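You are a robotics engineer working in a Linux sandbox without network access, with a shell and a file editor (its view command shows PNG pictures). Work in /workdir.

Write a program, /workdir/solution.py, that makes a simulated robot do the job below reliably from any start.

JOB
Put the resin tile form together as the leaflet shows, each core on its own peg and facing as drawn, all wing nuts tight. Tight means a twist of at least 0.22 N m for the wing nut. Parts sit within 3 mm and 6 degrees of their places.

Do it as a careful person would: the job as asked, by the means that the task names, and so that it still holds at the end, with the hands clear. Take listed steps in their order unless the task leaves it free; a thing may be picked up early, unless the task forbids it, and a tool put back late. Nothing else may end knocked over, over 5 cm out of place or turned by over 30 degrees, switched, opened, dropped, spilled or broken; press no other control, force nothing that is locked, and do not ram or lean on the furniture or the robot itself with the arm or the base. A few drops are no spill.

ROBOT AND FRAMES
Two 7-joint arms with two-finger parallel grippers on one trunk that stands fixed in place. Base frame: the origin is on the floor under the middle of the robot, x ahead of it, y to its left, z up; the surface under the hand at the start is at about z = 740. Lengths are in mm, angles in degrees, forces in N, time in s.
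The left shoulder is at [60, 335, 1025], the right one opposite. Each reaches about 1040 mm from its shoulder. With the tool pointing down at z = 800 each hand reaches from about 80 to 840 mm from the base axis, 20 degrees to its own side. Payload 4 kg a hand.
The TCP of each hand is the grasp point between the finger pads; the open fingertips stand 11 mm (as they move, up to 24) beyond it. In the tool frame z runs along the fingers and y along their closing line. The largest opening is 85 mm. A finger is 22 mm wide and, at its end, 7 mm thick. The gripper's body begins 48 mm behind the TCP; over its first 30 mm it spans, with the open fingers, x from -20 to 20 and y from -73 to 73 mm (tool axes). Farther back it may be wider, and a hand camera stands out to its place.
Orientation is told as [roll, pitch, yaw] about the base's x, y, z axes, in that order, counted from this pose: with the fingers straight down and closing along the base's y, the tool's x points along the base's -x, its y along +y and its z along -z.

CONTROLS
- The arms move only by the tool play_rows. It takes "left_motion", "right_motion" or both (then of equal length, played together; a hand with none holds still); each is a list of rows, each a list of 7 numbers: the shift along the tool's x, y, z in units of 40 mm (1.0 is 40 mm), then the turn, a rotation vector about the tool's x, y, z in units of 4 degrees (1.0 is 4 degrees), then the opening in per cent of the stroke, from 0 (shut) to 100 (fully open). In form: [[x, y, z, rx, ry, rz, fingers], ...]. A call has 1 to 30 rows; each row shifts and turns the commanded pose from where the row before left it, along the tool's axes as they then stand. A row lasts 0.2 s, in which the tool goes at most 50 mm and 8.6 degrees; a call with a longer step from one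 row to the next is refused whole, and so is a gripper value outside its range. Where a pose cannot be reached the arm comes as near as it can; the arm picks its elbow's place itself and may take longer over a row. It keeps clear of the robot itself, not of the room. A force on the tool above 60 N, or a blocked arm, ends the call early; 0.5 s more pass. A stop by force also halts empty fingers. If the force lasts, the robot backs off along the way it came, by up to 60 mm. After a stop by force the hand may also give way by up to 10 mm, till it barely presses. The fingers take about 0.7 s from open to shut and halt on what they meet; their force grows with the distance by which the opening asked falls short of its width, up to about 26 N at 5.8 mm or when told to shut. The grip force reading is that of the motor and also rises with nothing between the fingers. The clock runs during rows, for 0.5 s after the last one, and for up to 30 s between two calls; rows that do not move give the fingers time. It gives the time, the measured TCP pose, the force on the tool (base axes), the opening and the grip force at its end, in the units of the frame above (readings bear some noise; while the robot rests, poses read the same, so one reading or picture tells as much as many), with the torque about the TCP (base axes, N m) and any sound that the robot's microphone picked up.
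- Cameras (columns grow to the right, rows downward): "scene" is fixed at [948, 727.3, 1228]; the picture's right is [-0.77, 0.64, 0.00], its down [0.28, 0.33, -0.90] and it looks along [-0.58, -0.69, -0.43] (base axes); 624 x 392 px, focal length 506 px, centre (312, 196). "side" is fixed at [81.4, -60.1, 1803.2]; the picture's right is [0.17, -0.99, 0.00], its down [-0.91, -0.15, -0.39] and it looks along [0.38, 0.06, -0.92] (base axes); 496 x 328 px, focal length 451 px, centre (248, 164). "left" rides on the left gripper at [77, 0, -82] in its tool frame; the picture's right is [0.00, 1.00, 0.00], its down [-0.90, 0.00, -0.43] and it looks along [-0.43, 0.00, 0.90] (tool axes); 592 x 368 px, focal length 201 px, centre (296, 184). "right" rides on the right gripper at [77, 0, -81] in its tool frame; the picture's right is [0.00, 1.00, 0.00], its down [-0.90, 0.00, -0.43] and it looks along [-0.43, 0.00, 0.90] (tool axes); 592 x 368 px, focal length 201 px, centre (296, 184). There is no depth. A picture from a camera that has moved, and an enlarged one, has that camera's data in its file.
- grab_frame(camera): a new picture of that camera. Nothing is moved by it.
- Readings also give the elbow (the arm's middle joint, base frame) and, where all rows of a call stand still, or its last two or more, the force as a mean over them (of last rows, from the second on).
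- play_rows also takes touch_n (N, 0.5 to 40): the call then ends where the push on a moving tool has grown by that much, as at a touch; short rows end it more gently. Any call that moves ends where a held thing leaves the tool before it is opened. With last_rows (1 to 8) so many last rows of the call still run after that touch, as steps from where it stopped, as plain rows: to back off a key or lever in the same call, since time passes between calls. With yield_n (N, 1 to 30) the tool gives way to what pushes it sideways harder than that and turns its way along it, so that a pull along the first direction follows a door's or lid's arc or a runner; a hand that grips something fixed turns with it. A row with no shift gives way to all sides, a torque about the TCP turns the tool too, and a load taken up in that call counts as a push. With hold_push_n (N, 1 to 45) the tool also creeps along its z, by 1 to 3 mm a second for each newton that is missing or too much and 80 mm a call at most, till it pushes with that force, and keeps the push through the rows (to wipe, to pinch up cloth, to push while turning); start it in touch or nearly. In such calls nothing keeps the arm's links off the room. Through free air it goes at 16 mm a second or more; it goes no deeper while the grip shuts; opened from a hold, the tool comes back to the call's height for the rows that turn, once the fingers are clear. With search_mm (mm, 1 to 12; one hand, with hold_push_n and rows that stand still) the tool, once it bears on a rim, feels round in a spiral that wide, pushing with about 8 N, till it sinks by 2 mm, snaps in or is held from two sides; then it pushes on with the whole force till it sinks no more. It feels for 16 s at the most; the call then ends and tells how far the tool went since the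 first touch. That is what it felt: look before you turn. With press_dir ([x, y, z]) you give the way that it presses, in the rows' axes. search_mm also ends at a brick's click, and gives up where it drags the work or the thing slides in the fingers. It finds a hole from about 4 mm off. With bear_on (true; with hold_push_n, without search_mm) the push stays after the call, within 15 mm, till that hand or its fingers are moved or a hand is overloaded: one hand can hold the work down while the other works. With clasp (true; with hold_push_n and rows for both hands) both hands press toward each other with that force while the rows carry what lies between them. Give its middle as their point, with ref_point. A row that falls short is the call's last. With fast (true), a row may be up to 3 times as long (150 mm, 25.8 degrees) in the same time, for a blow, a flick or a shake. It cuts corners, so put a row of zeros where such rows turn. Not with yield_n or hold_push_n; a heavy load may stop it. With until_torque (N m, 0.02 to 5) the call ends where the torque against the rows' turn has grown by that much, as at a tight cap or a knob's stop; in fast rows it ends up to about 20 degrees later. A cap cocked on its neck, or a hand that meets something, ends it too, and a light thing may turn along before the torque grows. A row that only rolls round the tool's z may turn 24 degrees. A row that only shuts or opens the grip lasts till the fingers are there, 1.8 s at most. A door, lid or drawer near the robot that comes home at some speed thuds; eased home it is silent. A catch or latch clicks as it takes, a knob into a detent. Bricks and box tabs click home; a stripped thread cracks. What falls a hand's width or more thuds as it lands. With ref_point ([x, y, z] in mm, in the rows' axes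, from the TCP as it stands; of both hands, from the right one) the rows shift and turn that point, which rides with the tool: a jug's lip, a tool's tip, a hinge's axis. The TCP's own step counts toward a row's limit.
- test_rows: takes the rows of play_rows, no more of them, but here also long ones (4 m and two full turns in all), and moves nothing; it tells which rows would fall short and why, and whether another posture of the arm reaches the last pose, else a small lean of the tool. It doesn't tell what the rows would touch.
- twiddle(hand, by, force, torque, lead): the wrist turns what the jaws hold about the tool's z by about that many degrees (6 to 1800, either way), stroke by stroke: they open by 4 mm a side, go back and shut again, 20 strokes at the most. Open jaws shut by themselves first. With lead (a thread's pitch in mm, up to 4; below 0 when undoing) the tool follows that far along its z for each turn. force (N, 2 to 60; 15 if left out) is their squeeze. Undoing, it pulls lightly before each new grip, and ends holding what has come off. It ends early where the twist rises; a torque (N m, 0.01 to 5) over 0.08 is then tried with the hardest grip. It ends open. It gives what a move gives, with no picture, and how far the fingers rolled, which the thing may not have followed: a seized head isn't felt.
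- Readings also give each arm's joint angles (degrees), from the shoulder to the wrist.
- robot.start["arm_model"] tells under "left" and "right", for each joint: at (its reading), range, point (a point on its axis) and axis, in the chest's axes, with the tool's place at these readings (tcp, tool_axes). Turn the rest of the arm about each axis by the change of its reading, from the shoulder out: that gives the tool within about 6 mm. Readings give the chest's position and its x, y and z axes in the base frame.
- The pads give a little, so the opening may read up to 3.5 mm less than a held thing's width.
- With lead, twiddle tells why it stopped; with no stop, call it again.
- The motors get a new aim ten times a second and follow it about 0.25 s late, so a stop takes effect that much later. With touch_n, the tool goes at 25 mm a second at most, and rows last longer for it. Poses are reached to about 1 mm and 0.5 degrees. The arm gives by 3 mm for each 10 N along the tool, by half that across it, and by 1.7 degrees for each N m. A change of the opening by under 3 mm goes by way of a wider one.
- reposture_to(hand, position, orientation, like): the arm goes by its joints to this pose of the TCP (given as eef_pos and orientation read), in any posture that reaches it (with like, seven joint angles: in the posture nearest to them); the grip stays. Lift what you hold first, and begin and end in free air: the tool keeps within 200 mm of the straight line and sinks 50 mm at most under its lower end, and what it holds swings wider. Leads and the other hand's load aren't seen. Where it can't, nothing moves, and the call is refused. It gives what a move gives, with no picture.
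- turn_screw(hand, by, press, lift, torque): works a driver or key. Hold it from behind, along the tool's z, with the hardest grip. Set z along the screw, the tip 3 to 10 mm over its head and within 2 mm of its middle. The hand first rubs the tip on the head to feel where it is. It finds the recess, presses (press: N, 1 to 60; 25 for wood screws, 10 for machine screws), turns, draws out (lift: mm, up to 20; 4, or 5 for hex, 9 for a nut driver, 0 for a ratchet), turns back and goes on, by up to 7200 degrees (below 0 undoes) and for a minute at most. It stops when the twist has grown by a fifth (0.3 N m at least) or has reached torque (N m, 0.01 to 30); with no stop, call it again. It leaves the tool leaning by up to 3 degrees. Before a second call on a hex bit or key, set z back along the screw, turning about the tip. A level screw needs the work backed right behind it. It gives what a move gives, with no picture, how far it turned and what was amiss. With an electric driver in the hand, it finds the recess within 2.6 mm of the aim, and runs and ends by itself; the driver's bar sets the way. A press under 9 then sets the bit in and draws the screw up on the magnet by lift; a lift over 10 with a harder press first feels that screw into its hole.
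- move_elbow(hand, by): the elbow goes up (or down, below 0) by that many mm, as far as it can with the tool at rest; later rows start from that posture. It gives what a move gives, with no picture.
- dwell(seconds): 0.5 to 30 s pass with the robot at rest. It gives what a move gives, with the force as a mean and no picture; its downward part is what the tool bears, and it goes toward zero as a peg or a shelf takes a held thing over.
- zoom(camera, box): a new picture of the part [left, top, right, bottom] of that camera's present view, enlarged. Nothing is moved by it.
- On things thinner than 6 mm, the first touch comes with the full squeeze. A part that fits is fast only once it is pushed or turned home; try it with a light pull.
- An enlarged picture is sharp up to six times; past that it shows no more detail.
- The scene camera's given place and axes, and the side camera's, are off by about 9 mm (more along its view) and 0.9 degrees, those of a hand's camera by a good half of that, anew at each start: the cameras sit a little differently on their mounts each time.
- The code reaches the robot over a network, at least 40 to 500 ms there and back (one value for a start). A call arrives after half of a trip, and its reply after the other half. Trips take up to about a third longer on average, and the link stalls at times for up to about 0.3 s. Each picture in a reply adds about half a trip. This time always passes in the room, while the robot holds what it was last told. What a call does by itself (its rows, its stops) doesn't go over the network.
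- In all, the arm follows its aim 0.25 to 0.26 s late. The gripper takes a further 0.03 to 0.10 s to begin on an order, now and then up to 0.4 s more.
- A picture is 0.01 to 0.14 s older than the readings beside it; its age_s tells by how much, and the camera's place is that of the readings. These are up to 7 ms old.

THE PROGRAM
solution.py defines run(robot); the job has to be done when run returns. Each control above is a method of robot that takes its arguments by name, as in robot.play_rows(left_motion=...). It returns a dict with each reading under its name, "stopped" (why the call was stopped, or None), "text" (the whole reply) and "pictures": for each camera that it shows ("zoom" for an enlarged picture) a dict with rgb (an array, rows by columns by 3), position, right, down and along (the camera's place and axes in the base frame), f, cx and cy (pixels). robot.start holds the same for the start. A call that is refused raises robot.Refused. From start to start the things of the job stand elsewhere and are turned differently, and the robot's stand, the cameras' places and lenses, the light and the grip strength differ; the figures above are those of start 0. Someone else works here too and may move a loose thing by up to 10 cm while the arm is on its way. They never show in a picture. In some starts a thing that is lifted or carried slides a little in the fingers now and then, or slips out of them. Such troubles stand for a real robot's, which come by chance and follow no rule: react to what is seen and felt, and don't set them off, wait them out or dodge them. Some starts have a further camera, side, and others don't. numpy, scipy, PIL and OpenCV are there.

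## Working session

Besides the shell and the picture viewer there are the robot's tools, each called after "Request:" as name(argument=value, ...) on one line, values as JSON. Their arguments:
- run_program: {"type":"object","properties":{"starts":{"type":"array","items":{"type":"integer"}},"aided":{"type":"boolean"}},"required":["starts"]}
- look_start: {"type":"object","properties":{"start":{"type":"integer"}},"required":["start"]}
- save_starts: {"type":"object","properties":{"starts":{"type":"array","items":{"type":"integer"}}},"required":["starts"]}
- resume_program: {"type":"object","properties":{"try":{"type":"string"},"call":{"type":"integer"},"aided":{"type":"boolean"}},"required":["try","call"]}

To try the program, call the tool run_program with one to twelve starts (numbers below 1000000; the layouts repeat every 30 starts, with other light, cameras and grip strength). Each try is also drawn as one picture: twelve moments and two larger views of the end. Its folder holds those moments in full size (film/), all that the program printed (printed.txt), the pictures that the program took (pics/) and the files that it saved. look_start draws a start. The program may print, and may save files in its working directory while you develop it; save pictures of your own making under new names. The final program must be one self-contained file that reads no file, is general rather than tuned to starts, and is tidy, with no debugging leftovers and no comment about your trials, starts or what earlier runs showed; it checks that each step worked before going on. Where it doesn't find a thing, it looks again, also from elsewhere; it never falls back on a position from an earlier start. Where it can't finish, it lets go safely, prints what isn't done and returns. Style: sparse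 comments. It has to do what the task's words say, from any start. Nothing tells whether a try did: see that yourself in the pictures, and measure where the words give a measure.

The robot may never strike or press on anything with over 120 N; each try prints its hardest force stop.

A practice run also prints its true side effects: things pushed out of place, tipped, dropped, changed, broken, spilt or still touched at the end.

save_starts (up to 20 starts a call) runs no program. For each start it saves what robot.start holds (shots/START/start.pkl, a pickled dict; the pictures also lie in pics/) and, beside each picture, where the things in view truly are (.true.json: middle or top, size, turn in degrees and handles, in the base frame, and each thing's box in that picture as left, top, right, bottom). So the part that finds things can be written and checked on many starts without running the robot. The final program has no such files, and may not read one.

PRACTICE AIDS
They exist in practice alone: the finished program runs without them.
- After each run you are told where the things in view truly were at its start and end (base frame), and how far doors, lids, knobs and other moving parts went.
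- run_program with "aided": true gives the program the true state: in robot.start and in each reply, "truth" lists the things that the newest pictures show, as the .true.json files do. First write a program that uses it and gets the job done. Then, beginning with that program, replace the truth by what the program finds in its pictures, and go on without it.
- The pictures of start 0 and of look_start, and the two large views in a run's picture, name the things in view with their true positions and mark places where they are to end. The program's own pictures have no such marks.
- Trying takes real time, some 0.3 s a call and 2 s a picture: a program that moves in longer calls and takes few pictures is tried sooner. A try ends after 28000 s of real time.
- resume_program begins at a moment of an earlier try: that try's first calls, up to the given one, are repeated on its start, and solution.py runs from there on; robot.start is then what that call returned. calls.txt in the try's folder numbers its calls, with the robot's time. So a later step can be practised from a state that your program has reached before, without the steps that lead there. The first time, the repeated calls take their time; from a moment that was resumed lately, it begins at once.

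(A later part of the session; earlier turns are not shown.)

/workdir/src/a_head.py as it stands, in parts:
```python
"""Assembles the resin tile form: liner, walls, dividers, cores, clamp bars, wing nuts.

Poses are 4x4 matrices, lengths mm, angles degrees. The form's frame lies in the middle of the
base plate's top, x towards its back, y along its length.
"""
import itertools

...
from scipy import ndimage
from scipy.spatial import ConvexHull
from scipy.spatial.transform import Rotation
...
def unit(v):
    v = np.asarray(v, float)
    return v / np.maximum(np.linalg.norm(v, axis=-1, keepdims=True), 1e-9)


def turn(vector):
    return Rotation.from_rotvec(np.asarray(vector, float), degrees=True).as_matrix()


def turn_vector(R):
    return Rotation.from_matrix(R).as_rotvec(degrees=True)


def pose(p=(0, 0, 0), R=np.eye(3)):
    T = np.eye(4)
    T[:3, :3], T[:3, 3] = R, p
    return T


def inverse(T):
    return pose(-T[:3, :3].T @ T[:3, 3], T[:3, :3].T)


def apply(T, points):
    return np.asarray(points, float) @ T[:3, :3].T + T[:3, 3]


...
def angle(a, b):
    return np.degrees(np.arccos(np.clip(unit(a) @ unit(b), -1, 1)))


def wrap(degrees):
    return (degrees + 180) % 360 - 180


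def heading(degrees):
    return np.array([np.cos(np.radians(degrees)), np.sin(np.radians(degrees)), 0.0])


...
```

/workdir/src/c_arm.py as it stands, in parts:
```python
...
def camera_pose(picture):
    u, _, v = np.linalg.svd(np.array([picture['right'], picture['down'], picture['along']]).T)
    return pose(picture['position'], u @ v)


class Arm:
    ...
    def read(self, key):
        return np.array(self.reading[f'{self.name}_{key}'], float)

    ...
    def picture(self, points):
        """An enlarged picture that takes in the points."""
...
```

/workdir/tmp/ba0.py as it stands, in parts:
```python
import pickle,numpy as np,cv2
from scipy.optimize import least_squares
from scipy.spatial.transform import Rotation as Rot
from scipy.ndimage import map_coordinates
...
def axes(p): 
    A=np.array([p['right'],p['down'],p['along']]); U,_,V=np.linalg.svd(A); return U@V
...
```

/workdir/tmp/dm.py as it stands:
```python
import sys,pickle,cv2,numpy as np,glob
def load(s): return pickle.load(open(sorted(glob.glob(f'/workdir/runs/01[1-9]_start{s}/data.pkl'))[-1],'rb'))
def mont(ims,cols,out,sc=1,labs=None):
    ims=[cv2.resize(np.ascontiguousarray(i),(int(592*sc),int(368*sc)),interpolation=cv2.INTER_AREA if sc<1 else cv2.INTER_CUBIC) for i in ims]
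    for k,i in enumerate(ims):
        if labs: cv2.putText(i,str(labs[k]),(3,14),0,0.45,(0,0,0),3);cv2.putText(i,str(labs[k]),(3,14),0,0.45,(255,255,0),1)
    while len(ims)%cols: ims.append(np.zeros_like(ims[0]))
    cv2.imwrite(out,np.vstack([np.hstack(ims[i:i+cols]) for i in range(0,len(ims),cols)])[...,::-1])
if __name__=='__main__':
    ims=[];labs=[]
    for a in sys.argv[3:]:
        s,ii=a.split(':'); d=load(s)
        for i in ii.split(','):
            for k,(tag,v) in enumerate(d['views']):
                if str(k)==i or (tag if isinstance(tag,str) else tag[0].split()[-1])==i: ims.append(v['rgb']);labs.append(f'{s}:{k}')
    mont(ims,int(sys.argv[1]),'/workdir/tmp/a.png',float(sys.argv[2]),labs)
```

View /workdir/tmp/a.png

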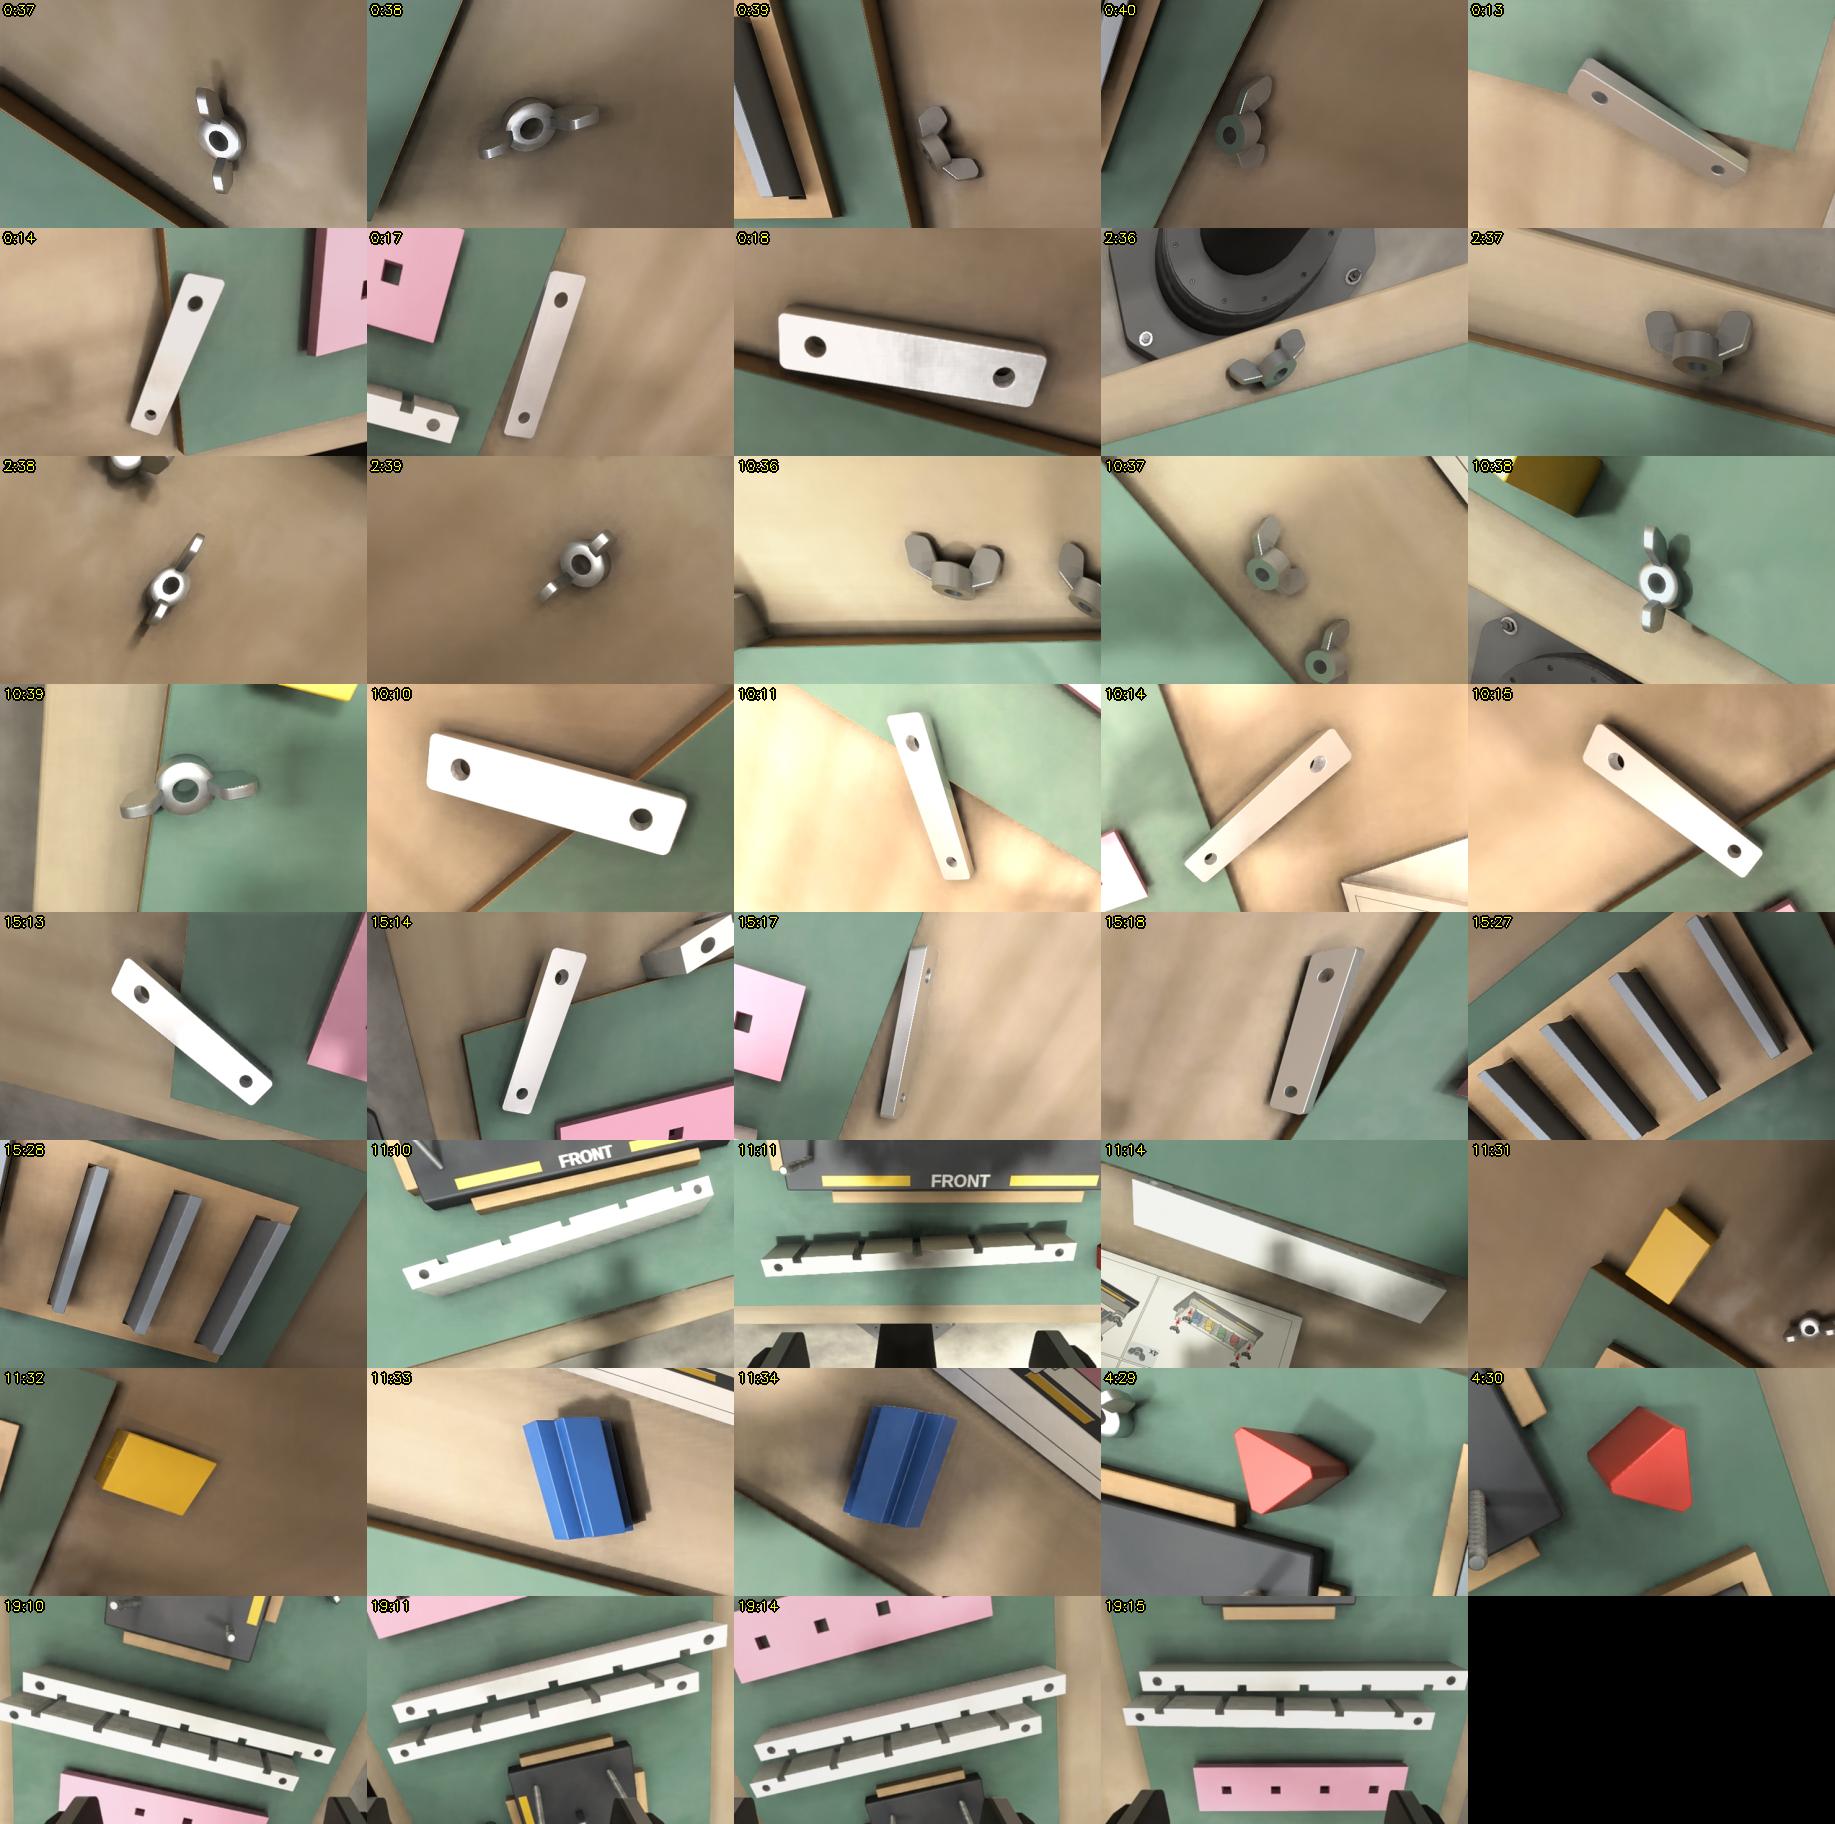

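```bash
cd /workdir && cat > src/b_shapes.py <<'E'

# ---------------------------------------------------------------- shapes

def circle(radius, x=0.0, y=0.0, sides=24):
    return np.array([radius * heading(a)[:2] + [x, y] for a in np.arange(sides) * 360 / sides])


def rectangle(length, width, x=0.0, y=0.0):
    return np.array([[1, 1], [-1, 1], [-1, -1], [1, -1]]) * [length / 2, width / 2] + [x, y]


def lifted(outline, z):
    return np.column_stack([outline, np.full(len(outline), float(z))])


def spins(axis, count):
    return [turn(axis * 360 * k / count) for k in range(count)]


class Prism:
    """An outline, anticlockwise, drawn out along z; marks are holes or prints on its two ends."""

    def __init__(self, outline, low, high, top_marks=(), bottom_marks=(), frame=np.eye(4)):
        self.outline, self.frame = np.array(outline, float), frame
        self.ends = ((high, Z, top_marks), (low, -Z, bottom_marks))
        local = np.vstack([lifted(outline, low), lifted(outline, high)])
        self.corners = apply(frame, local)
        self.planes = np.unique(ConvexHull(self.corners).equations.round(6), axis=0)
        self.box = frame @ pose((local.min(0) + local.max(0)) / 2)
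        self.half = np.ptp(local, axis=0) / 2

    def edges(self):
        """Ends, the two face normals, and how much it counts with both, the first or the second in sight."""
        for z, cap, marks in self.ends:
            for loop, worth in [(self.outline, (0.5, 1, 1))] + [(m[::-1], (2, 2, 0)) for m in marks]:
                for a, b in zip(lifted(loop, z), np.roll(lifted(loop, z), -1, 0)):
                    yield a, b, cap, unit(np.cross(b - a, Z)), worth
        top, bottom = (lifted(self.outline, z) for z, _, _ in self.ends)
        sides = unit(np.cross(np.roll(top, -1, 0) - top, Z))
        for a, b, before, after in zip(bottom, top, np.roll(sides, 1, 0), sides):
            hollow = np.cross(before, after)[2] < 0
            yield a, b, before, after, (0.3, 0, 0) if hollow else (0.5 * (angle(before, after) > 35), 1, 1)


class Shape:
    """prisms give the edges, solids the convex pieces, rests the ways it can lie (the right one first)."""

    def __init__(self, name, prisms, solids=None, colour=None, symmetries=(np.eye(3),), rests=(np.eye(3),),
                 pinches=(), topples=0):
        self.name, self.solids, self.colour = name, solids or prisms, colour
        self.symmetries, self.rests, self.pinches, self.topples = symmetries, rests, pinches, topples
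        self.corners = np.vstack([s.corners for s in self.solids])
        self.corners = self.corners[ConvexHull(self.corners).vertices]
        self.centre = (self.corners.min(0) + self.corners.max(0)) / 2
        self.radius = np.linalg.norm(self.corners - self.centre, axis=1).max()
        self.inside = np.vstack([0.6 * self.solids[0].corners + 0.4 * self.solids[0].corners.mean(0)])
        samples = []
        for prism in prisms:
            R = prism.frame[:3, :3]
            for a, b, first, second, worth in prism.edges():
                length = np.linalg.norm(b - a)
                count = int(length / (1.2 + self.radius / 30)) + 1
                samples += [(apply(prism.frame, a + (b - a) * (k + 0.5) / count), R @ unit(b - a), R @ first,
                             R @ second, np.multiply(worth, length / count)) for k in range(count)]
        edges = np.array(samples)
        for solid in self.solids:
            if len(prisms) > 1:
                edges = edges[(edges[:, 0] @ solid.planes[:, :3].T + solid.planes[:, 3]).max(1) > -0.5]
        self.edges = edges
        self.sketch = self.thinned(int(np.clip(2 * self.radius, 90, 200)))

    def thinned(self, count):
        worth = self.edges[:, 4].sum(1) * np.where(self.edges[:, 4, 0] > 0, 1, 0.3)
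        chosen = np.searchsorted(np.cumsum(worth), (np.arange(count) + 0.5) * worth.sum() / count)
        sketch = self.edges[chosen]
        sketch[:, 4] /= worth[chosen, None]
        return sketch


class Thing:
    def __init__(self, shape, T, score=1.0):
        self.shape, self.T, self.score = shape, T, score

    @property
    def centre(self):
        return apply(self.T, self.shape.centre)

    @property
    def corners(self):
        return apply(self.T, self.shape.corners)


def block(x, y, z):
    return Prism(rectangle(x[1] - x[0], y[1] - y[0], np.mean(x), np.mean(y)), *z)


FLIPS = [np.eye(3), turn(180 * X), turn(180 * Y), turn(180 * Z)]
PEGS = (75, 25, -25, -75)
GROOVES = (0, 50, -50, 100, -100)
STUDS = [(x, y) for y in (117, -117) for x in (36, -36)]

PLATE = Shape('base plate',
              [Prism(rectangle(120, 280), -15, 0, [rectangle(8.1, 70, -51.55, y) for y in (75, -75)])]
              + [Prism(rectangle(8, 8, 0, y), 0, 16.6) for y in PEGS]
              + [Prism(circle(3, x, y), 0, 55.5) for x, y in STUDS], colour='dark')

liner_holes = [rectangle(10, 10, x) for x in PEGS]
LINER = Shape('liner', [Prism(rectangle(212, 54), -4, 4, liner_holes, liner_holes)], colour='pink',
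              symmetries=FLIPS)

wall_holes = [circle(3.8, x) for x in (117, -117)]
wall_outline = [(-130, 8), (-130, -8), (130, -8), (130, 8)] + [
    (x + dx, y) for x in sorted(GROOVES, reverse=True) for dx, y in ((3.7, 8), (3.7, 3), (-3.7, 3), (-3.7, 8))]
WALL = Shape('wall', [Prism(wall_outline, -17, 17, wall_holes, wall_holes)], colour='white',
             symmetries=spins(Y, 2), rests=[np.eye(3), turn(90 * X), turn(-90 * X)])

DIVIDER = Shape('divider', [Prism(rectangle(64, 6), -13, 13)], colour='grey', symmetries=FLIPS,
                rests=[np.eye(3), turn(90 * X)])

bar_holes = [circle(4.2, x) for x in (36, -36)]
bar_outline = [3 * heading(90 * k + a)[:2] + c for k, c in enumerate(rectangle(94, 16)) for a in (0, 30, 60, 90)]
BAR = Shape('clamp bar', [Prism(bar_outline, -5, 5, bar_holes, bar_holes)], symmetries=FLIPS,
            rests=[np.eye(3), turn(90 * X)])

wing = [(6.5, 0.5), (7.0, -4.9), (15.2, -1.2), (16.8, 2.7), (17.3, 6.6), (16, 9), (12, 9.8), (9, 8)]
NUT = Shape('wing nut',
            [Prism(circle(7), -9, -0.5, [circle(3.3)], [circle(3.3)])]
            + [Prism(wing, -1.5, 1.5, frame=pose(R=R @ turn(90 * X))) for R in spins(Z, 2)],
            symmetries=spins(Z, 2), rests=[np.eye(3), turn(121 * X)])


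def core(colour, outline, sides, lies, solids=None):
    prisms = [Prism(outline, -20, 20, bottom_marks=[rectangle(9.6, 9.6)])]
    rests = [np.eye(3)] + [turn(90 * Y) @ turn(Z * a) for a in lies] + [turn(180 * X)]
    return Shape(f'{colour} core', prisms, solids, colour, spins(Z, sides), rests)


triangle = [R[:2, :2] @ (14.5, y) for R in spins(Z, 3) for y in (-1.75, 1.75)]
cross = [R[:2, :2] @ p for R in spins(Z, 4) for p in ((13.8, -6.8), (13.8, 6.8), (6.8, 6.8))]
CORES = [core('red', triangle, 3, [60]), core('green', circle(13), 4, [0]),
         core('yellow', rectangle(22, 22), 4, [0]),
         core('blue', cross, 4, [0, 45], [Prism(rectangle(*s), -20, 20) for s in ((27.6, 13.6), (13.6, 27.6))])]
E
cat > src/d_vision.py <<'E'

# ---------------------------------------------------------------- seeing

BINS = 12
random = np.random.default_rng(0)


class View:
    def __init__(self, picture, arm):
        self.rgb, self.f, self.arm = picture['rgb'], picture['f'], arm
        self.middle = np.array([picture['cx'], picture['cy']]) - 0.5
        self.size = np.array(self.rgb.shape[1::-1])
        self.tool = camera_pose(picture) @ inverse(arm.mount)
        self.width = arm.width

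    @property
    def camera(self):
        return self.tool @ self.arm.mount @ self.arm.mount_error

    def project(self, points):
        q = apply(inverse(self.camera), points)
        return q[..., :2] / np.maximum(q[..., 2:], 1) * self.f + self.middle

    def rays(self, uv):
        uv = (np.asarray(uv, float) - self.middle) / self.f
        return np.concatenate([uv, np.ones_like(uv[..., :1])], -1) @ self.camera[:3, :3].T

    def on_level(self, uv, z):
        rays, eye = self.rays(uv), self.camera[:3, 3]
        return eye + rays * ((z - eye[2]) / np.minimum(rays[..., 2], -1e-3))[..., None]

    def shows(self, uv):
        return ((uv > 1) & (uv < self.size - 2)).all(-1)

    def pixel(self, uv):
        uv = np.clip(uv + 0.5, 0, self.size - 1).astype(int)
        return uv[..., 1], uv[..., 0]

    @functools.cached_property
    def edges(self):
        """Edge points: places, directions, strengths, and for each pixel and direction the nearest one."""
        lab = cv2.cvtColor(self.rgb.astype(np.float32) / 255, cv2.COLOR_RGB2Lab)
        lab = cv2.GaussianBlur(lab, (0, 0), 0.9 + self.f / 2500)
        gx, gy = (cv2.Scharr(lab, cv2.CV_32F, *order) / 32 for order in ((1, 0), (0, 1)))
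        xx, yy, xy = ((a * b).sum(2) for a, b in ((gx, gx), (gy, gy), (gx, gy)))
        slope = np.sqrt((xx + yy + np.hypot(xx - yy, 2 * xy)) / 2)
        across = np.arctan2(2 * xy, xx - yy) / 2
        floor = max(2.5 * np.median(slope), 0.6)
        v, u = np.nonzero(slope > floor)
        normal = np.array([np.sin(across[v, u]), np.cos(across[v, u])])
        here = slope[v, u]
        back, on, far_back, far_on = (ndimage.map_coordinates(slope, [v, u] + k * normal, order=1, mode='nearest')
                                      for k in (-1, 1, -4, 4))
        crest = (here > back) & (here >= on) & (np.minimum(far_back, far_on) < 0.7 * here)
        offset = (back - on) / np.minimum(back + on - 2 * here, -1e-6) / 2
        places = ([v, u] + offset * normal)[::-1].T[crest]
        v, u = v[crest], u[crest]
        directions = across[v, u] + np.pi / 2
        nearest = np.zeros((BINS, *slope.shape), np.int32)
        for k in range(BINS):
            chosen = np.flatnonzero(np.abs(np.cos(directions - k * np.pi / BINS)) > np.cos(1.1 * np.pi / BINS))
            if len(chosen):
                blank = np.ones(slope.shape, np.uint8)
                blank[v[chosen], u[chosen]] = 0
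                labels = cv2.distanceTransformWithLabels(blank, cv2.DIST_L2, 5, labelType=cv2.DIST_LABEL_PIXEL)[1]
                nearest[k] = 1 + chosen[labels - 1]
        strengths = np.minimum(here[crest] / (3 * floor), 1)
        return np.vstack([[-1e4, -1e4], places]), np.append(0, directions), np.append(0, strengths), nearest

    @functools.cached_property
    def hsv(self):
        return cv2.cvtColor(cv2.GaussianBlur(self.rgb.astype(np.float32) / 255, (0, 0), 1), cv2.COLOR_RGB2HSV)

    def coloured(self, colour, uv):
        hue, saturation, value = np.moveaxis(self.hsv[self.pixel(uv)], -1, 0)
        middle, spread, least, most = COLOURS[colour]
        return (np.abs(wrap(hue - middle)) <= spread) & (saturation >= least) & (saturation <= most)

    def match(self, edges, poses):
        """For each pose and edge sample: place and image normal (camera axes), miss, weight, strength."""
        local = inverse(self.camera) @ poses
        R, p = local[:, :3, :3].astype(np.float32), local[:, :3, 3:].astype(np.float32)
        point, tangent, first, second, worth = edges.astype(np.float32).transpose(1, 2, 0)
        q, t = (R @ point + p).transpose(1, 0, 2), (R @ tangent).transpose(1, 0, 2)
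        eye = -(p.transpose(0, 2, 1) @ R)[:, 0]
        a, b = (eye @ n > (n * point).sum(0) for n in (first, second))
        depth = np.maximum(q[2], 1)
        x, y = q[0] / depth, q[1] / depth
        dx, dy = t[0] - x * t[2], t[1] - y * t[2]
        length = np.hypot(dx, dy) + 1e-6
        uv = np.stack([x, y], -1) * self.f + self.middle.astype(np.float32)
        weight = np.where(a, np.where(b, worth[0], worth[1]), b * worth[2]) * length * self.shows(uv)
        places, _, strengths, nearest = self.edges
        k = nearest[(np.rint(np.arctan2(dy, dx) * BINS / np.pi).astype(int) % BINS, *self.pixel(uv))]
        gap = places[k] - uv
        nx, ny = -dy / length, dx / length
        across = gap[..., 0] * nx + gap[..., 1] * ny
        miss = np.hypot(across, np.maximum(np.abs(gap[..., 0] * ny - gap[..., 1] * nx) - 1, 0))
        scale = depth / self.f
        return Match(q, np.stack([nx, ny, -nx * x - ny * y]), across * scale, miss * scale, scale, weight, strengths[k])


class Match(collections.namedtuple('Match', 'place normal across miss scale weight strength')):
    def credit(self, slack):
        return self.strength * np.exp(-0.5 * self.miss ** 2 / (slack ** 2 + (0.7 * self.scale) ** 2))

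    def equations(self, slack, camera, pivots):
        """Least-squares terms for a shift and a turn about the pivots, in base axes."""
        normal = np.moveaxis(self.normal, 0, -1) @ camera[:3, :3].T
        lever = apply(camera, np.moveaxis(self.place, 0, -1)) - pivots[:, None]
        rows = np.concatenate([normal, np.radians(np.cross(lever, normal))], -1)
        weighted = (rows * (self.weight * self.credit(slack))[..., None]).transpose(0, 2, 1)
        return weighted @ rows, (weighted @ self.across[..., None])[..., 0]


COLOURS = {'red': (3, 14, 0.35, 1), 'green': (120, 22, 0.38, 1), 'yellow': (48, 13, 0.5, 1),
           'blue': (217, 25, 0.3, 1), 'pink': (335, 35, 0.03, 0.6), 'white': (0, 180, 0, 0.25),
           'grey': (0, 180, 0, 0.27), 'dark': (0, 180, 0, 0.25)}


def hidden(points, eye, things):
    covered = np.zeros(len(points), bool)
    for thing in things:
        local = inverse(thing.T)
        start, end = apply(local, points), apply(local, eye)
        for solid in thing.shape.solids:
            depth = start @ solid.planes[:, :3].T + solid.planes[:, 3] + 0.4
            rate = (end - start) @ solid.planes[:, :3].T + 1e-9
            enter = np.where(rate < 0, -depth / rate, 0).max(1, initial=0)
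            covered |= enter < np.where(rate > 0, -depth / rate, 1).min(1, initial=1)
    return covered


def moved(poses, steps, pivot):
    """The poses shifted and turned about their own pivot point."""
    result = poses.copy()
    result[:, :3, :3] = turn(steps[:, 3:]) @ poses[:, :3, :3]
    result[:, :3, 3] += steps[:, :3] + (poses[:, :3, :3] - result[:, :3, :3]) @ pivot
    return result


def align(shape, poses, sights, slacks, stiffness):
    """Pulls poses onto the edges in the views. sights pairs each view with the model edges to use."""
    total = np.zeros((len(poses), 6))
    for slack in slacks:
        A, b = np.tile(stiffness, (len(poses), 1, 1)), -total @ stiffness
        pivots = poses[:, :3, :3] @ shape.centre + poses[:, :3, 3]
        for view, edges in sights:
            terms = view.match(edges, poses).equations(slack, view.camera, pivots)
            A, b = A + terms[0], b + terms[1]
        step = np.linalg.solve(A, b[..., None])[..., 0]
        poses, total = moved(poses, step, shape.centre), total + step
    return poses


def rate(shape, poses, sights, slack):
    """From 0 to 1: how well the edges and the colour bear each pose out."""
    found, expected, tinted, seen = np.zeros((4, len(poses)))
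    inside = (poses[:, :3, :3] @ shape.inside.T + poses[:, :3, 3:]).transpose(0, 2, 1)
    for view, edges in sights:
        match = view.match(edges, poses)
        found += (match.weight * match.credit(slack)).sum(1)
        expected += match.weight.sum(1)
        if shape.colour:
            uv = view.project(inside)
            tinted += (view.coloured(shape.colour, uv) & view.shows(uv)).sum(1)
            seen += view.shows(uv).sum(1)
    least = max(0.15 * edges[:, 4, 1].sum() for _, edges in sights)
    tint = np.minimum(0.3 + tinted / np.maximum(seen, 1), 1) if shape.colour else 1
    return found / np.maximum(expected, least + 1e-6) * tint


def in_sight(shape, T, views, others=()):
    points, sights = apply(T, shape.edges[:, 0]), []
    for view in views:
        chosen = view.shows(view.project(points))
        if chosen.any():
            blockers = [Thing(shape, T), *others]
            chosen[chosen] = ~hidden(points[chosen], view.camera[:3, 3], blockers)
            edges = shape.edges.copy()
            edges[~chosen, 4] = 0
            sights.append((view, edges))
    return sights


LOOSE = np.diag([0.05, 0.05, 0.05, 0.005, 0.005, 0.005])


def fit(shape, T, views, others=(), slacks=(2, 1), stiffness=LOOSE):
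    """Refines a pose that is roughly right."""
    for stage in (np.repeat(slacks, 3), (0.6, 0.5, 0.4, 0.3, 0.3, 0.3)):
        sights = in_sight(shape, T, views, others)
        if not sights:
            return Thing(shape, T, 0.0)
        T = align(shape, T[None], sights, stage, stiffness)[0]
    return Thing(shape, T, rate(shape, T[None], sights, 0.5)[0])


def guesses(shape, view, count, floors, wobble):
    """Poses that lay a random edge of the shape onto a random edge point of the view."""
    places, directions, strengths, _ = view.edges
    along = np.column_stack([np.cos(directions), np.sin(directions)])
    chance = strengths.copy()
    if shape.colour:
        aside = 3 * along[:, ::-1] * [1, -1]
        chance *= 0.05 + (view.coloured(shape.colour, places + aside) | view.coloured(shape.colour, places - aside))
    k = random.choice(len(places), count, p=chance / chance.sum())
    R = np.array(shape.rests)[random.integers(len(shape.rests), size=count)]
    tilt = random.normal(size=(count, 3)) * [1, min(1, 15 / shape.radius), 0]
    R = turn(tilt * random.choice([0, wobble], (count, 1))) @ R
    sample = shape.sketch[random.integers(len(shape.sketch), size=(count, 4))]
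    ahead = np.abs(np.einsum('hj,hkj->hk', R[:, 2], sample[:, :, 1])) - 0.3 * np.einsum('hj,hkj->hk', R[:, 2], sample[:, :, 2])
    point, tangent = np.einsum('hij,hkj->khi', R, sample[np.arange(count), ahead.argmin(1), :2])
    height = random.choice(floors, count) - (R[:, 2] @ shape.corners.T).min(1) + point[:, 2]
    spot = view.on_level(places[k], height)
    way = view.on_level(places[k] + along[k], height) - spot
    yaw = np.degrees(np.arctan2(way[:, 1], way[:, 0]) - np.arctan2(tangent[:, 1], tangent[:, 0]))
    spin = turn(np.outer(yaw + random.choice([0, 180], count), Z))
    poses = np.tile(np.eye(4), (count, 1, 1))
    poses[:, :3, :3], poses[:, :3, 3] = spin @ R, spot - np.einsum('hij,hj->hi', spin, point)
    return poses
E
sed -i 's/^import itertools/import collections\nimport functools\nimport itertools/' src/a_head.py
cat > tmp/dev.py <<'E'
import sys,pickle,glob,time,types
sys.path.insert(0,'/workdir/tmp')
from dm import load,mont
import os
src=''.join(open(f'/workdir/src/{n}.py').read() for n in os.environ.get('MODS','a_head b_shapes c_arm d_vision').split())
open('/workdir/tmp/_all.py','w').write(src)
exec(compile(src,'/workdir/tmp/_all.py','exec'))
def setup(s):
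    d=load(s); robot=types.SimpleNamespace(start=d['start'])
    arms={n:Arm(robot,n) for n in ('left','right')}
    V=[]
    for tag,p in d['views']:
        v=View(p,arms[p['hand']]); v.tag=tag; V.append(v)
    return d,arms,V
def draw(view,things,others=(),sc=1,im=None,col=(255,0,255)):
    if im is None: im=cv2.resize(view.rgb,None,fx=sc,fy=sc,interpolation=cv2.INTER_CUBIC)
    for t in things:
        for v,e in in_sight(t.shape,t.T,[view],[o for o in others if o is not t]):
            m=view.match(e,t.T[None]); uv=view.project(apply(t.T,e[:,0]))
            for p,w,c in zip(uv,m.weight[0],m.credit(0.5)[0]):
                if w>0: cv2.circle(im,tuple(int(x) for x in np.rint((p+.5)*sc-.5)),0 if sc<2 else 1,(0,255,255) if c>0.5 else col,-1)
    return im
def drawedges(view):
    im=(view.rgb*0.6).astype(np.uint8); pl,_,st,_=view.edges
    im[view.pixel(pl)]=np.outer(st,[0,255,0])+np.outer(1-st,[255,0,0])
    return im
E
cat > tmp/t1.py <<'E'
exec(open('/workdir/tmp/dev.py').read())
ims=[]
for s,ii in ((0,(13,40,0)),(10,(11,37,23)),(15,(17,6,22))):
    d,arms,V=setup(s)
    for i in ii:
        t=time.time(); ims.append(drawedges(V[i])); print(s,i,len(V[i].edges[0]),round(time.time()-t,2))
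mont(ims,3,'/workdir/tmp/a.png')
print(arms['left'].hand,arms['left'].upper,arms['left'].fore,[(x.name,len(x.edges)) for x in (PLATE,LINER,WALL,DIVIDER,BAR,NUT,*CORES)])
E
python3 tmp/t1.py
```

```text
0 13 3982 0.69
0 40 4890 0.69
0 0 11854 0.54
10 11 5017 0.08
10 37 4939 0.08
10 23 4703 0.08
15 17 4247 0.07
15 6 7641 0.08
15 22 6914 0.08
309.50059773771034 420.8005465775919 314.43959674315835 [('base plate', 1484), ('liner', 328), ('wall', 494), ('divider', 172), ('clamp bar', 340), ('wing nut', 400), ('red core', 224), ('green core', 620), ('yellow core', 188), ('blue core', 380)]
```

View /workdir/tmp/a.png

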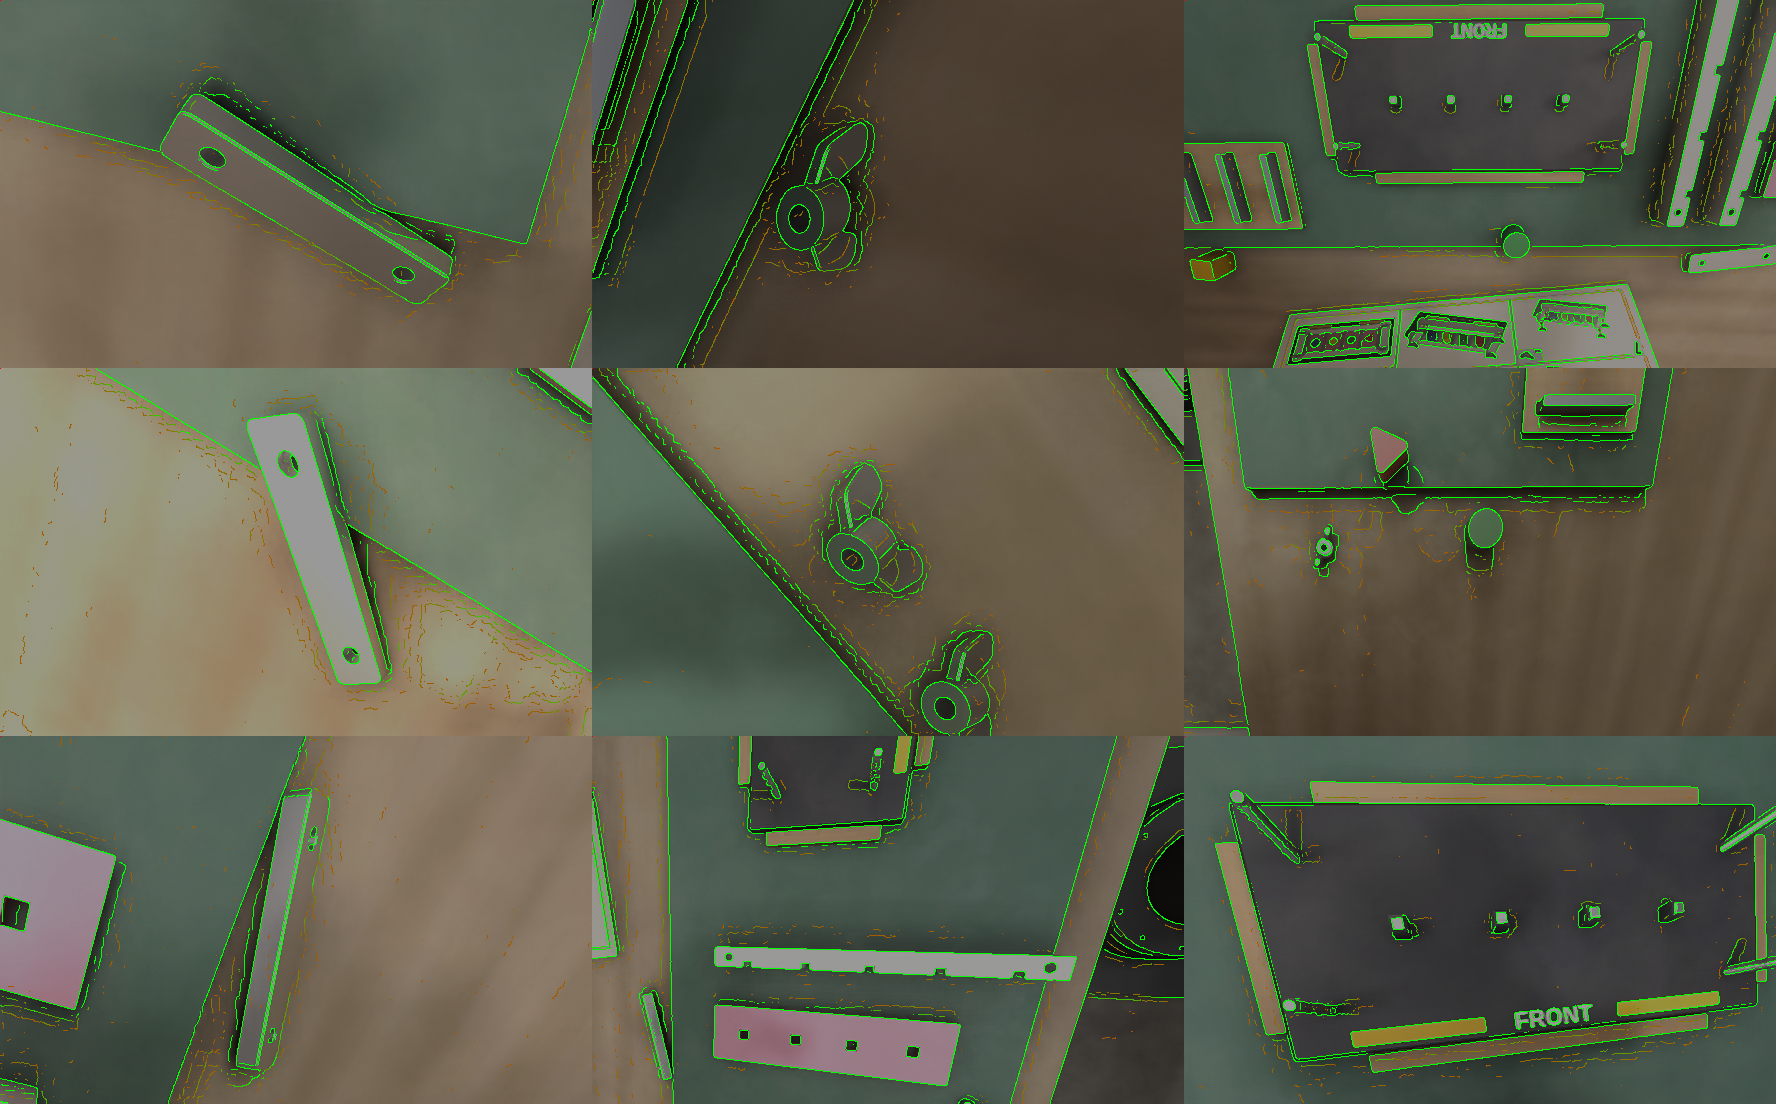

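```bash
cd /workdir && python3 - <<'E'
s=open('src/d_vision.py').read()
s=s.replace("""        back, on, far_back, far_on = (ndimage.map_coordinates(slope, [v, u] + k * normal, order=1, mode='nearest')
                                      for k in (-1, 1, -4, 4))
        crest = (here > back) & (here >= on) & (np.minimum(far_back, far_on) < 0.7 * here)
""","""        back, on, *aside = (ndimage.map_coordinates(slope, [v, u] + k * normal, order=1, mode='nearest')
                            for k in (-1, 1, -4, 4, -6, 6))
        crest = (here > back) & (here >= on) & (np.minimum(*aside[:2]) < 0.6 * here) & (np.max(aside, 0) < 4 * here)
""")
s=s.replace("floor = max(2.5 * np.median(slope), 0.6)","floor = max(2.5 * np.median(slope), 0.7)")
s+='''

def distinct(shape, poses, scores, count, apart):
    """The best poses that differ from each other."""
    corners = poses[:, :3, :3] @ shape.inside.T + poses[:, :3, 3:]
    twins = np.array([poses[:, :3, :3] @ R @ shape.inside.T + poses[:, :3, 3:] for R in shape.symmetries])
    scores, chosen = scores.copy(), []
    while len(chosen) < count and scores.max() > 0:
        chosen.append(scores.argmax())
        scores[np.linalg.norm(twins - corners[chosen[-1]], axis=2).max(2).min(0) < apart] = 0
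    return poses[chosen]


def search(shape, views, allowed, floors, others=(), count=6, effort=1.0):
    """Likely poses of a shape, the best first. allowed tells which centres may be."""
    sights, seeds = [(view, shape.sketch) for view in views], []
    coarse = 1.5 + shape.radius / 50
    for sight in sights:
        poses = guesses(shape, sight[0], allowed, int(8000 * effort), floors)
        if len(poses):
            poses = poses[np.argsort(-rate(shape, poses, [sight], coarse))[:600]]
            seeds.append(distinct(shape, poses, rate(shape, poses, sights, coarse), 40, 3))
    if not seeds:
        return []
    poses = align(shape, np.concatenate(seeds), sights, coarse * np.array([2, 2, 1.5, 1, 1, 0.7, 0.5, 0.4]), 4 * LOOSE)
    scores = rate(shape, poses, sights, 0.8) * allowed(poses[:, :3, :3] @ shape.centre + poses[:, :3, 3])
    found = [fit(shape, T, views, others, (1,)) for T in distinct(shape, poses, scores, count, 3)]
    return sorted(found, key=lambda thing: -thing.score)


def calibrate(sightings, arms):
    """Finds the plate's pose and how the cameras sit on the hands from several views of the plate."""
    local, weights = [], []
    for view, T in sightings:
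        match = view.match(in_sight(PLATE, T, [view])[0][1], T[None])
        weights.append(np.linalg.cholesky(match.equations(0.5, view.camera, T[None, :3, 3])[0][0] + LOOSE).T)
        local.append(inverse(view.camera) @ T)
    first = sightings[0][1]
    start = np.append(first[:3, 3], np.degrees(np.arctan2(first[1, 0], first[0, 0])))

    def misfit(values):
        plate, errors = pose(values[:3], turn(values[3] * Z)), values[4:].reshape(-1, 6)
        for arm, error in zip(arms, errors):
            arm.mount_error = pose(error[:3], turn(error[3:]))
        terms = [(errors / [6, 6, 6, 0.6, 0.6, 0.6]).ravel()]
        for (view, _), seen, weight in zip(sightings, local, weights):
            T = view.camera @ seen
            terms.append(weight @ np.append(T[:3, 3] - plate[:3, 3], turn_vector(T[:3, :3] @ plate[:3, :3].T)))
        return np.concatenate(terms)

    values = least_squares(misfit, np.append(start, np.zeros(6 * len(arms))), loss='soft_l1', f_scale=3).x
    misfit(values)
    return pose(values[:3], turn(values[3] * Z))
'''
s=s.replace("def guesses(shape, view, count, floors, wobble):","def guesses(shape, view, allowed, count, floors):")
s=s.replace("""    chance = strengths.copy()
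""","""    spots = view.on_level(places, np.mean(floors))
    chance = strengths * allowed(spots, shape.radius + 10)
    if not chance.any():
        return []
""")
s=s.replace("random.choice([0, wobble], (count, 1))","random.choice([0, 20], (count, 1))")
s=s.replace("""np.einsum('hij,hj->hi', spin, point)
    return poses
""","""np.einsum('hij,hj->hi', spin, point)
    return poses[allowed(poses[:, :3, :3] @ shape.centre + poses[:, :3, 3])]
""")
open('src/d_vision.py','w').write(s)
s=open('src/a_head.py').read()
s=s.replace("from scipy.spatial import","from scipy.optimize import least_squares\nfrom scipy.spatial import")
open('src/a_head.py','w').write(s)
E
cat > tmp/t2.py <<'E'
exec(open('/workdir/tmp/dev.py').read())
np.set_printoptions(precision=2,suppress=True,linewidth=200)
def near(c,r): return lambda p,m=0: np.linalg.norm((p-c)[...,:2],axis=-1)<r+m
out={}
for s in (0,1,2,4,8,10,11,12,14,15,17,19,29):
    d,arms,V=setup(s); t0=time.time()
    P=np.array([t for t in d['truth'] if t['name']=='floor liner'][0]['centre'])+[20,-315,4]
    f=search(PLATE,[V[0]],near(np.array([560,0,0]),300),[755],effort=2)
    T=f[0].T; sight=[];sc=[]
    for v in V:
        if v.tag in('cal','over'):
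            g=search(PLATE,[v],near(T[:3,3],25),[755],count=3)[0]; sight.append((v,g.T)); sc.append(g.score)
    T=calibrate(sight,list(arms.values()))
    res=[fit(PLATE,T,[v]).T[:3,3]-T[:3,3] for v,_ in sight]
    print(s,np.array([x.score for x in f[:3]]),np.array(sc).min().round(2),T[:3,3]-P,turn_vector(T[:3,:3])[2].round(2),np.std(res,0),[a.mount_error[:3,3].round(1) for a in arms.values()],round(time.time()-t0,1))
    out[s]=(T,{n:a.mount_error for n,a in arms.items()})
    if s==10: mont([draw(v,[Thing(PLATE,T)],sc=2) for v,_ in sight[1:3]],1,'/workdir/tmp/a.png',2)
pickle.dump(out,open('/workdir/tmp/cal.pkl','wb'))
E
python3 tmp/t2.py
```

```text
0 [0.68 0.68 0.68] 0.64 [-0.1  -0.9  -1.06] 0.03 [0.15 0.44 0.67] [array([ 0. , -5.9,  3.1]), array([-0.9, -4.6, -5.8])] 31.9
1 [0.75 0.75 0.58] 0.73 [-0.87  0.74 -0.64] -0.08 [0.11 0.27 0.73] [array([ 1.1, -5.2,  3.5]), array([-0.7,  2. ,  6.4])] 22.7
2 [0.74 0.74 0.74] 0.73 [-1.17 -0.55 -0.8 ] -0.13 [0.29 0.39 1.01] [array([ 1.5,  2.1, -5.7]), array([-3.5,  0.8, -6.2])] 24.4
4 [0.75 0.75 0.72] 0.67 [-1.37  0.77 -0.37] 0.04 [0.16 0.37 0.87] [array([ 0.8, -0.9,  6.5]), array([5.5, 0.7, 1.2])] 30.4
8 [0.76 0.76 0.76] 0.72 [ 1.01 -0.27 -1.47] 0.29 [0.29 0.28 0.7 ] [array([-1.3, -2.9,  8.3]), array([ 3.2,  3.1, -9. ])] 26.7
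10 [0.75 0.75 0.61] 0.75 [-0.79  1.16 -0.86] 0.06 [0.14 0.42 0.94] [array([-2.4,  1.7,  0.4]), array([-1.6,  1.5,  1. ])] 24.2
11 [0.75 0.75 0.57] 0.72 [ 0.28 -0.67 -1.35] -0.27 [0.13 0.28 0.74] [array([-4.2, -1. ,  2.1]), array([-1.2,  2. ,  1.1])] 16.4
12 [0.76 0.74 0.63] 0.73 [ 0.09 -1.27 -1.06] 0.16 [0.35 0.26 0.52] [array([ 3.7, -0.8, -0.5]), array([-3.5, -0.4,  3.5])] 13.9
14 [0.8 0.8 0.8] 0.73 [ 1.1   0.14 -1.96] -0.01 [0.2  0.37 0.84] [array([ 5.4, -7.2,  0.5]), array([-0.7, -3.2, -7.2])] 13.6
15 [0.75 0.6  0.59] 0.66 [-0.19 -0.32 -1.37] -0.01 [0.27 0.38 0.68] [array([-2.5,  1.2,  0. ]), array([ 2.5, -2.4, -3.3])] 17.7
17 [0.77 0.77 0.77] 0.68 [-1.4  -0.92 -0.36] -0.31 [0.17 0.47 0.55] [array([ 1.7, -3.1,  0.7]), array([-2.2,  4.3,  4.4])] 26.5
19 [0.78 0.78 0.78] 0.75 [-0.19 -1.   -1.  ] -0.03 [0.18 0.28 1.16] [array([ 2.3, -0.3, -1.3]), array([ 1.8, -3.7, -7. ])] 20.6
29 [0.75 0.74 0.74] 0.65 [-0.11  0.72  0.12] 0.04 [0.38 0.38 0.67] [array([-5.9,  3.8,  8. ]), array([-4.1, -3.8,  9.9])] 14.3
```

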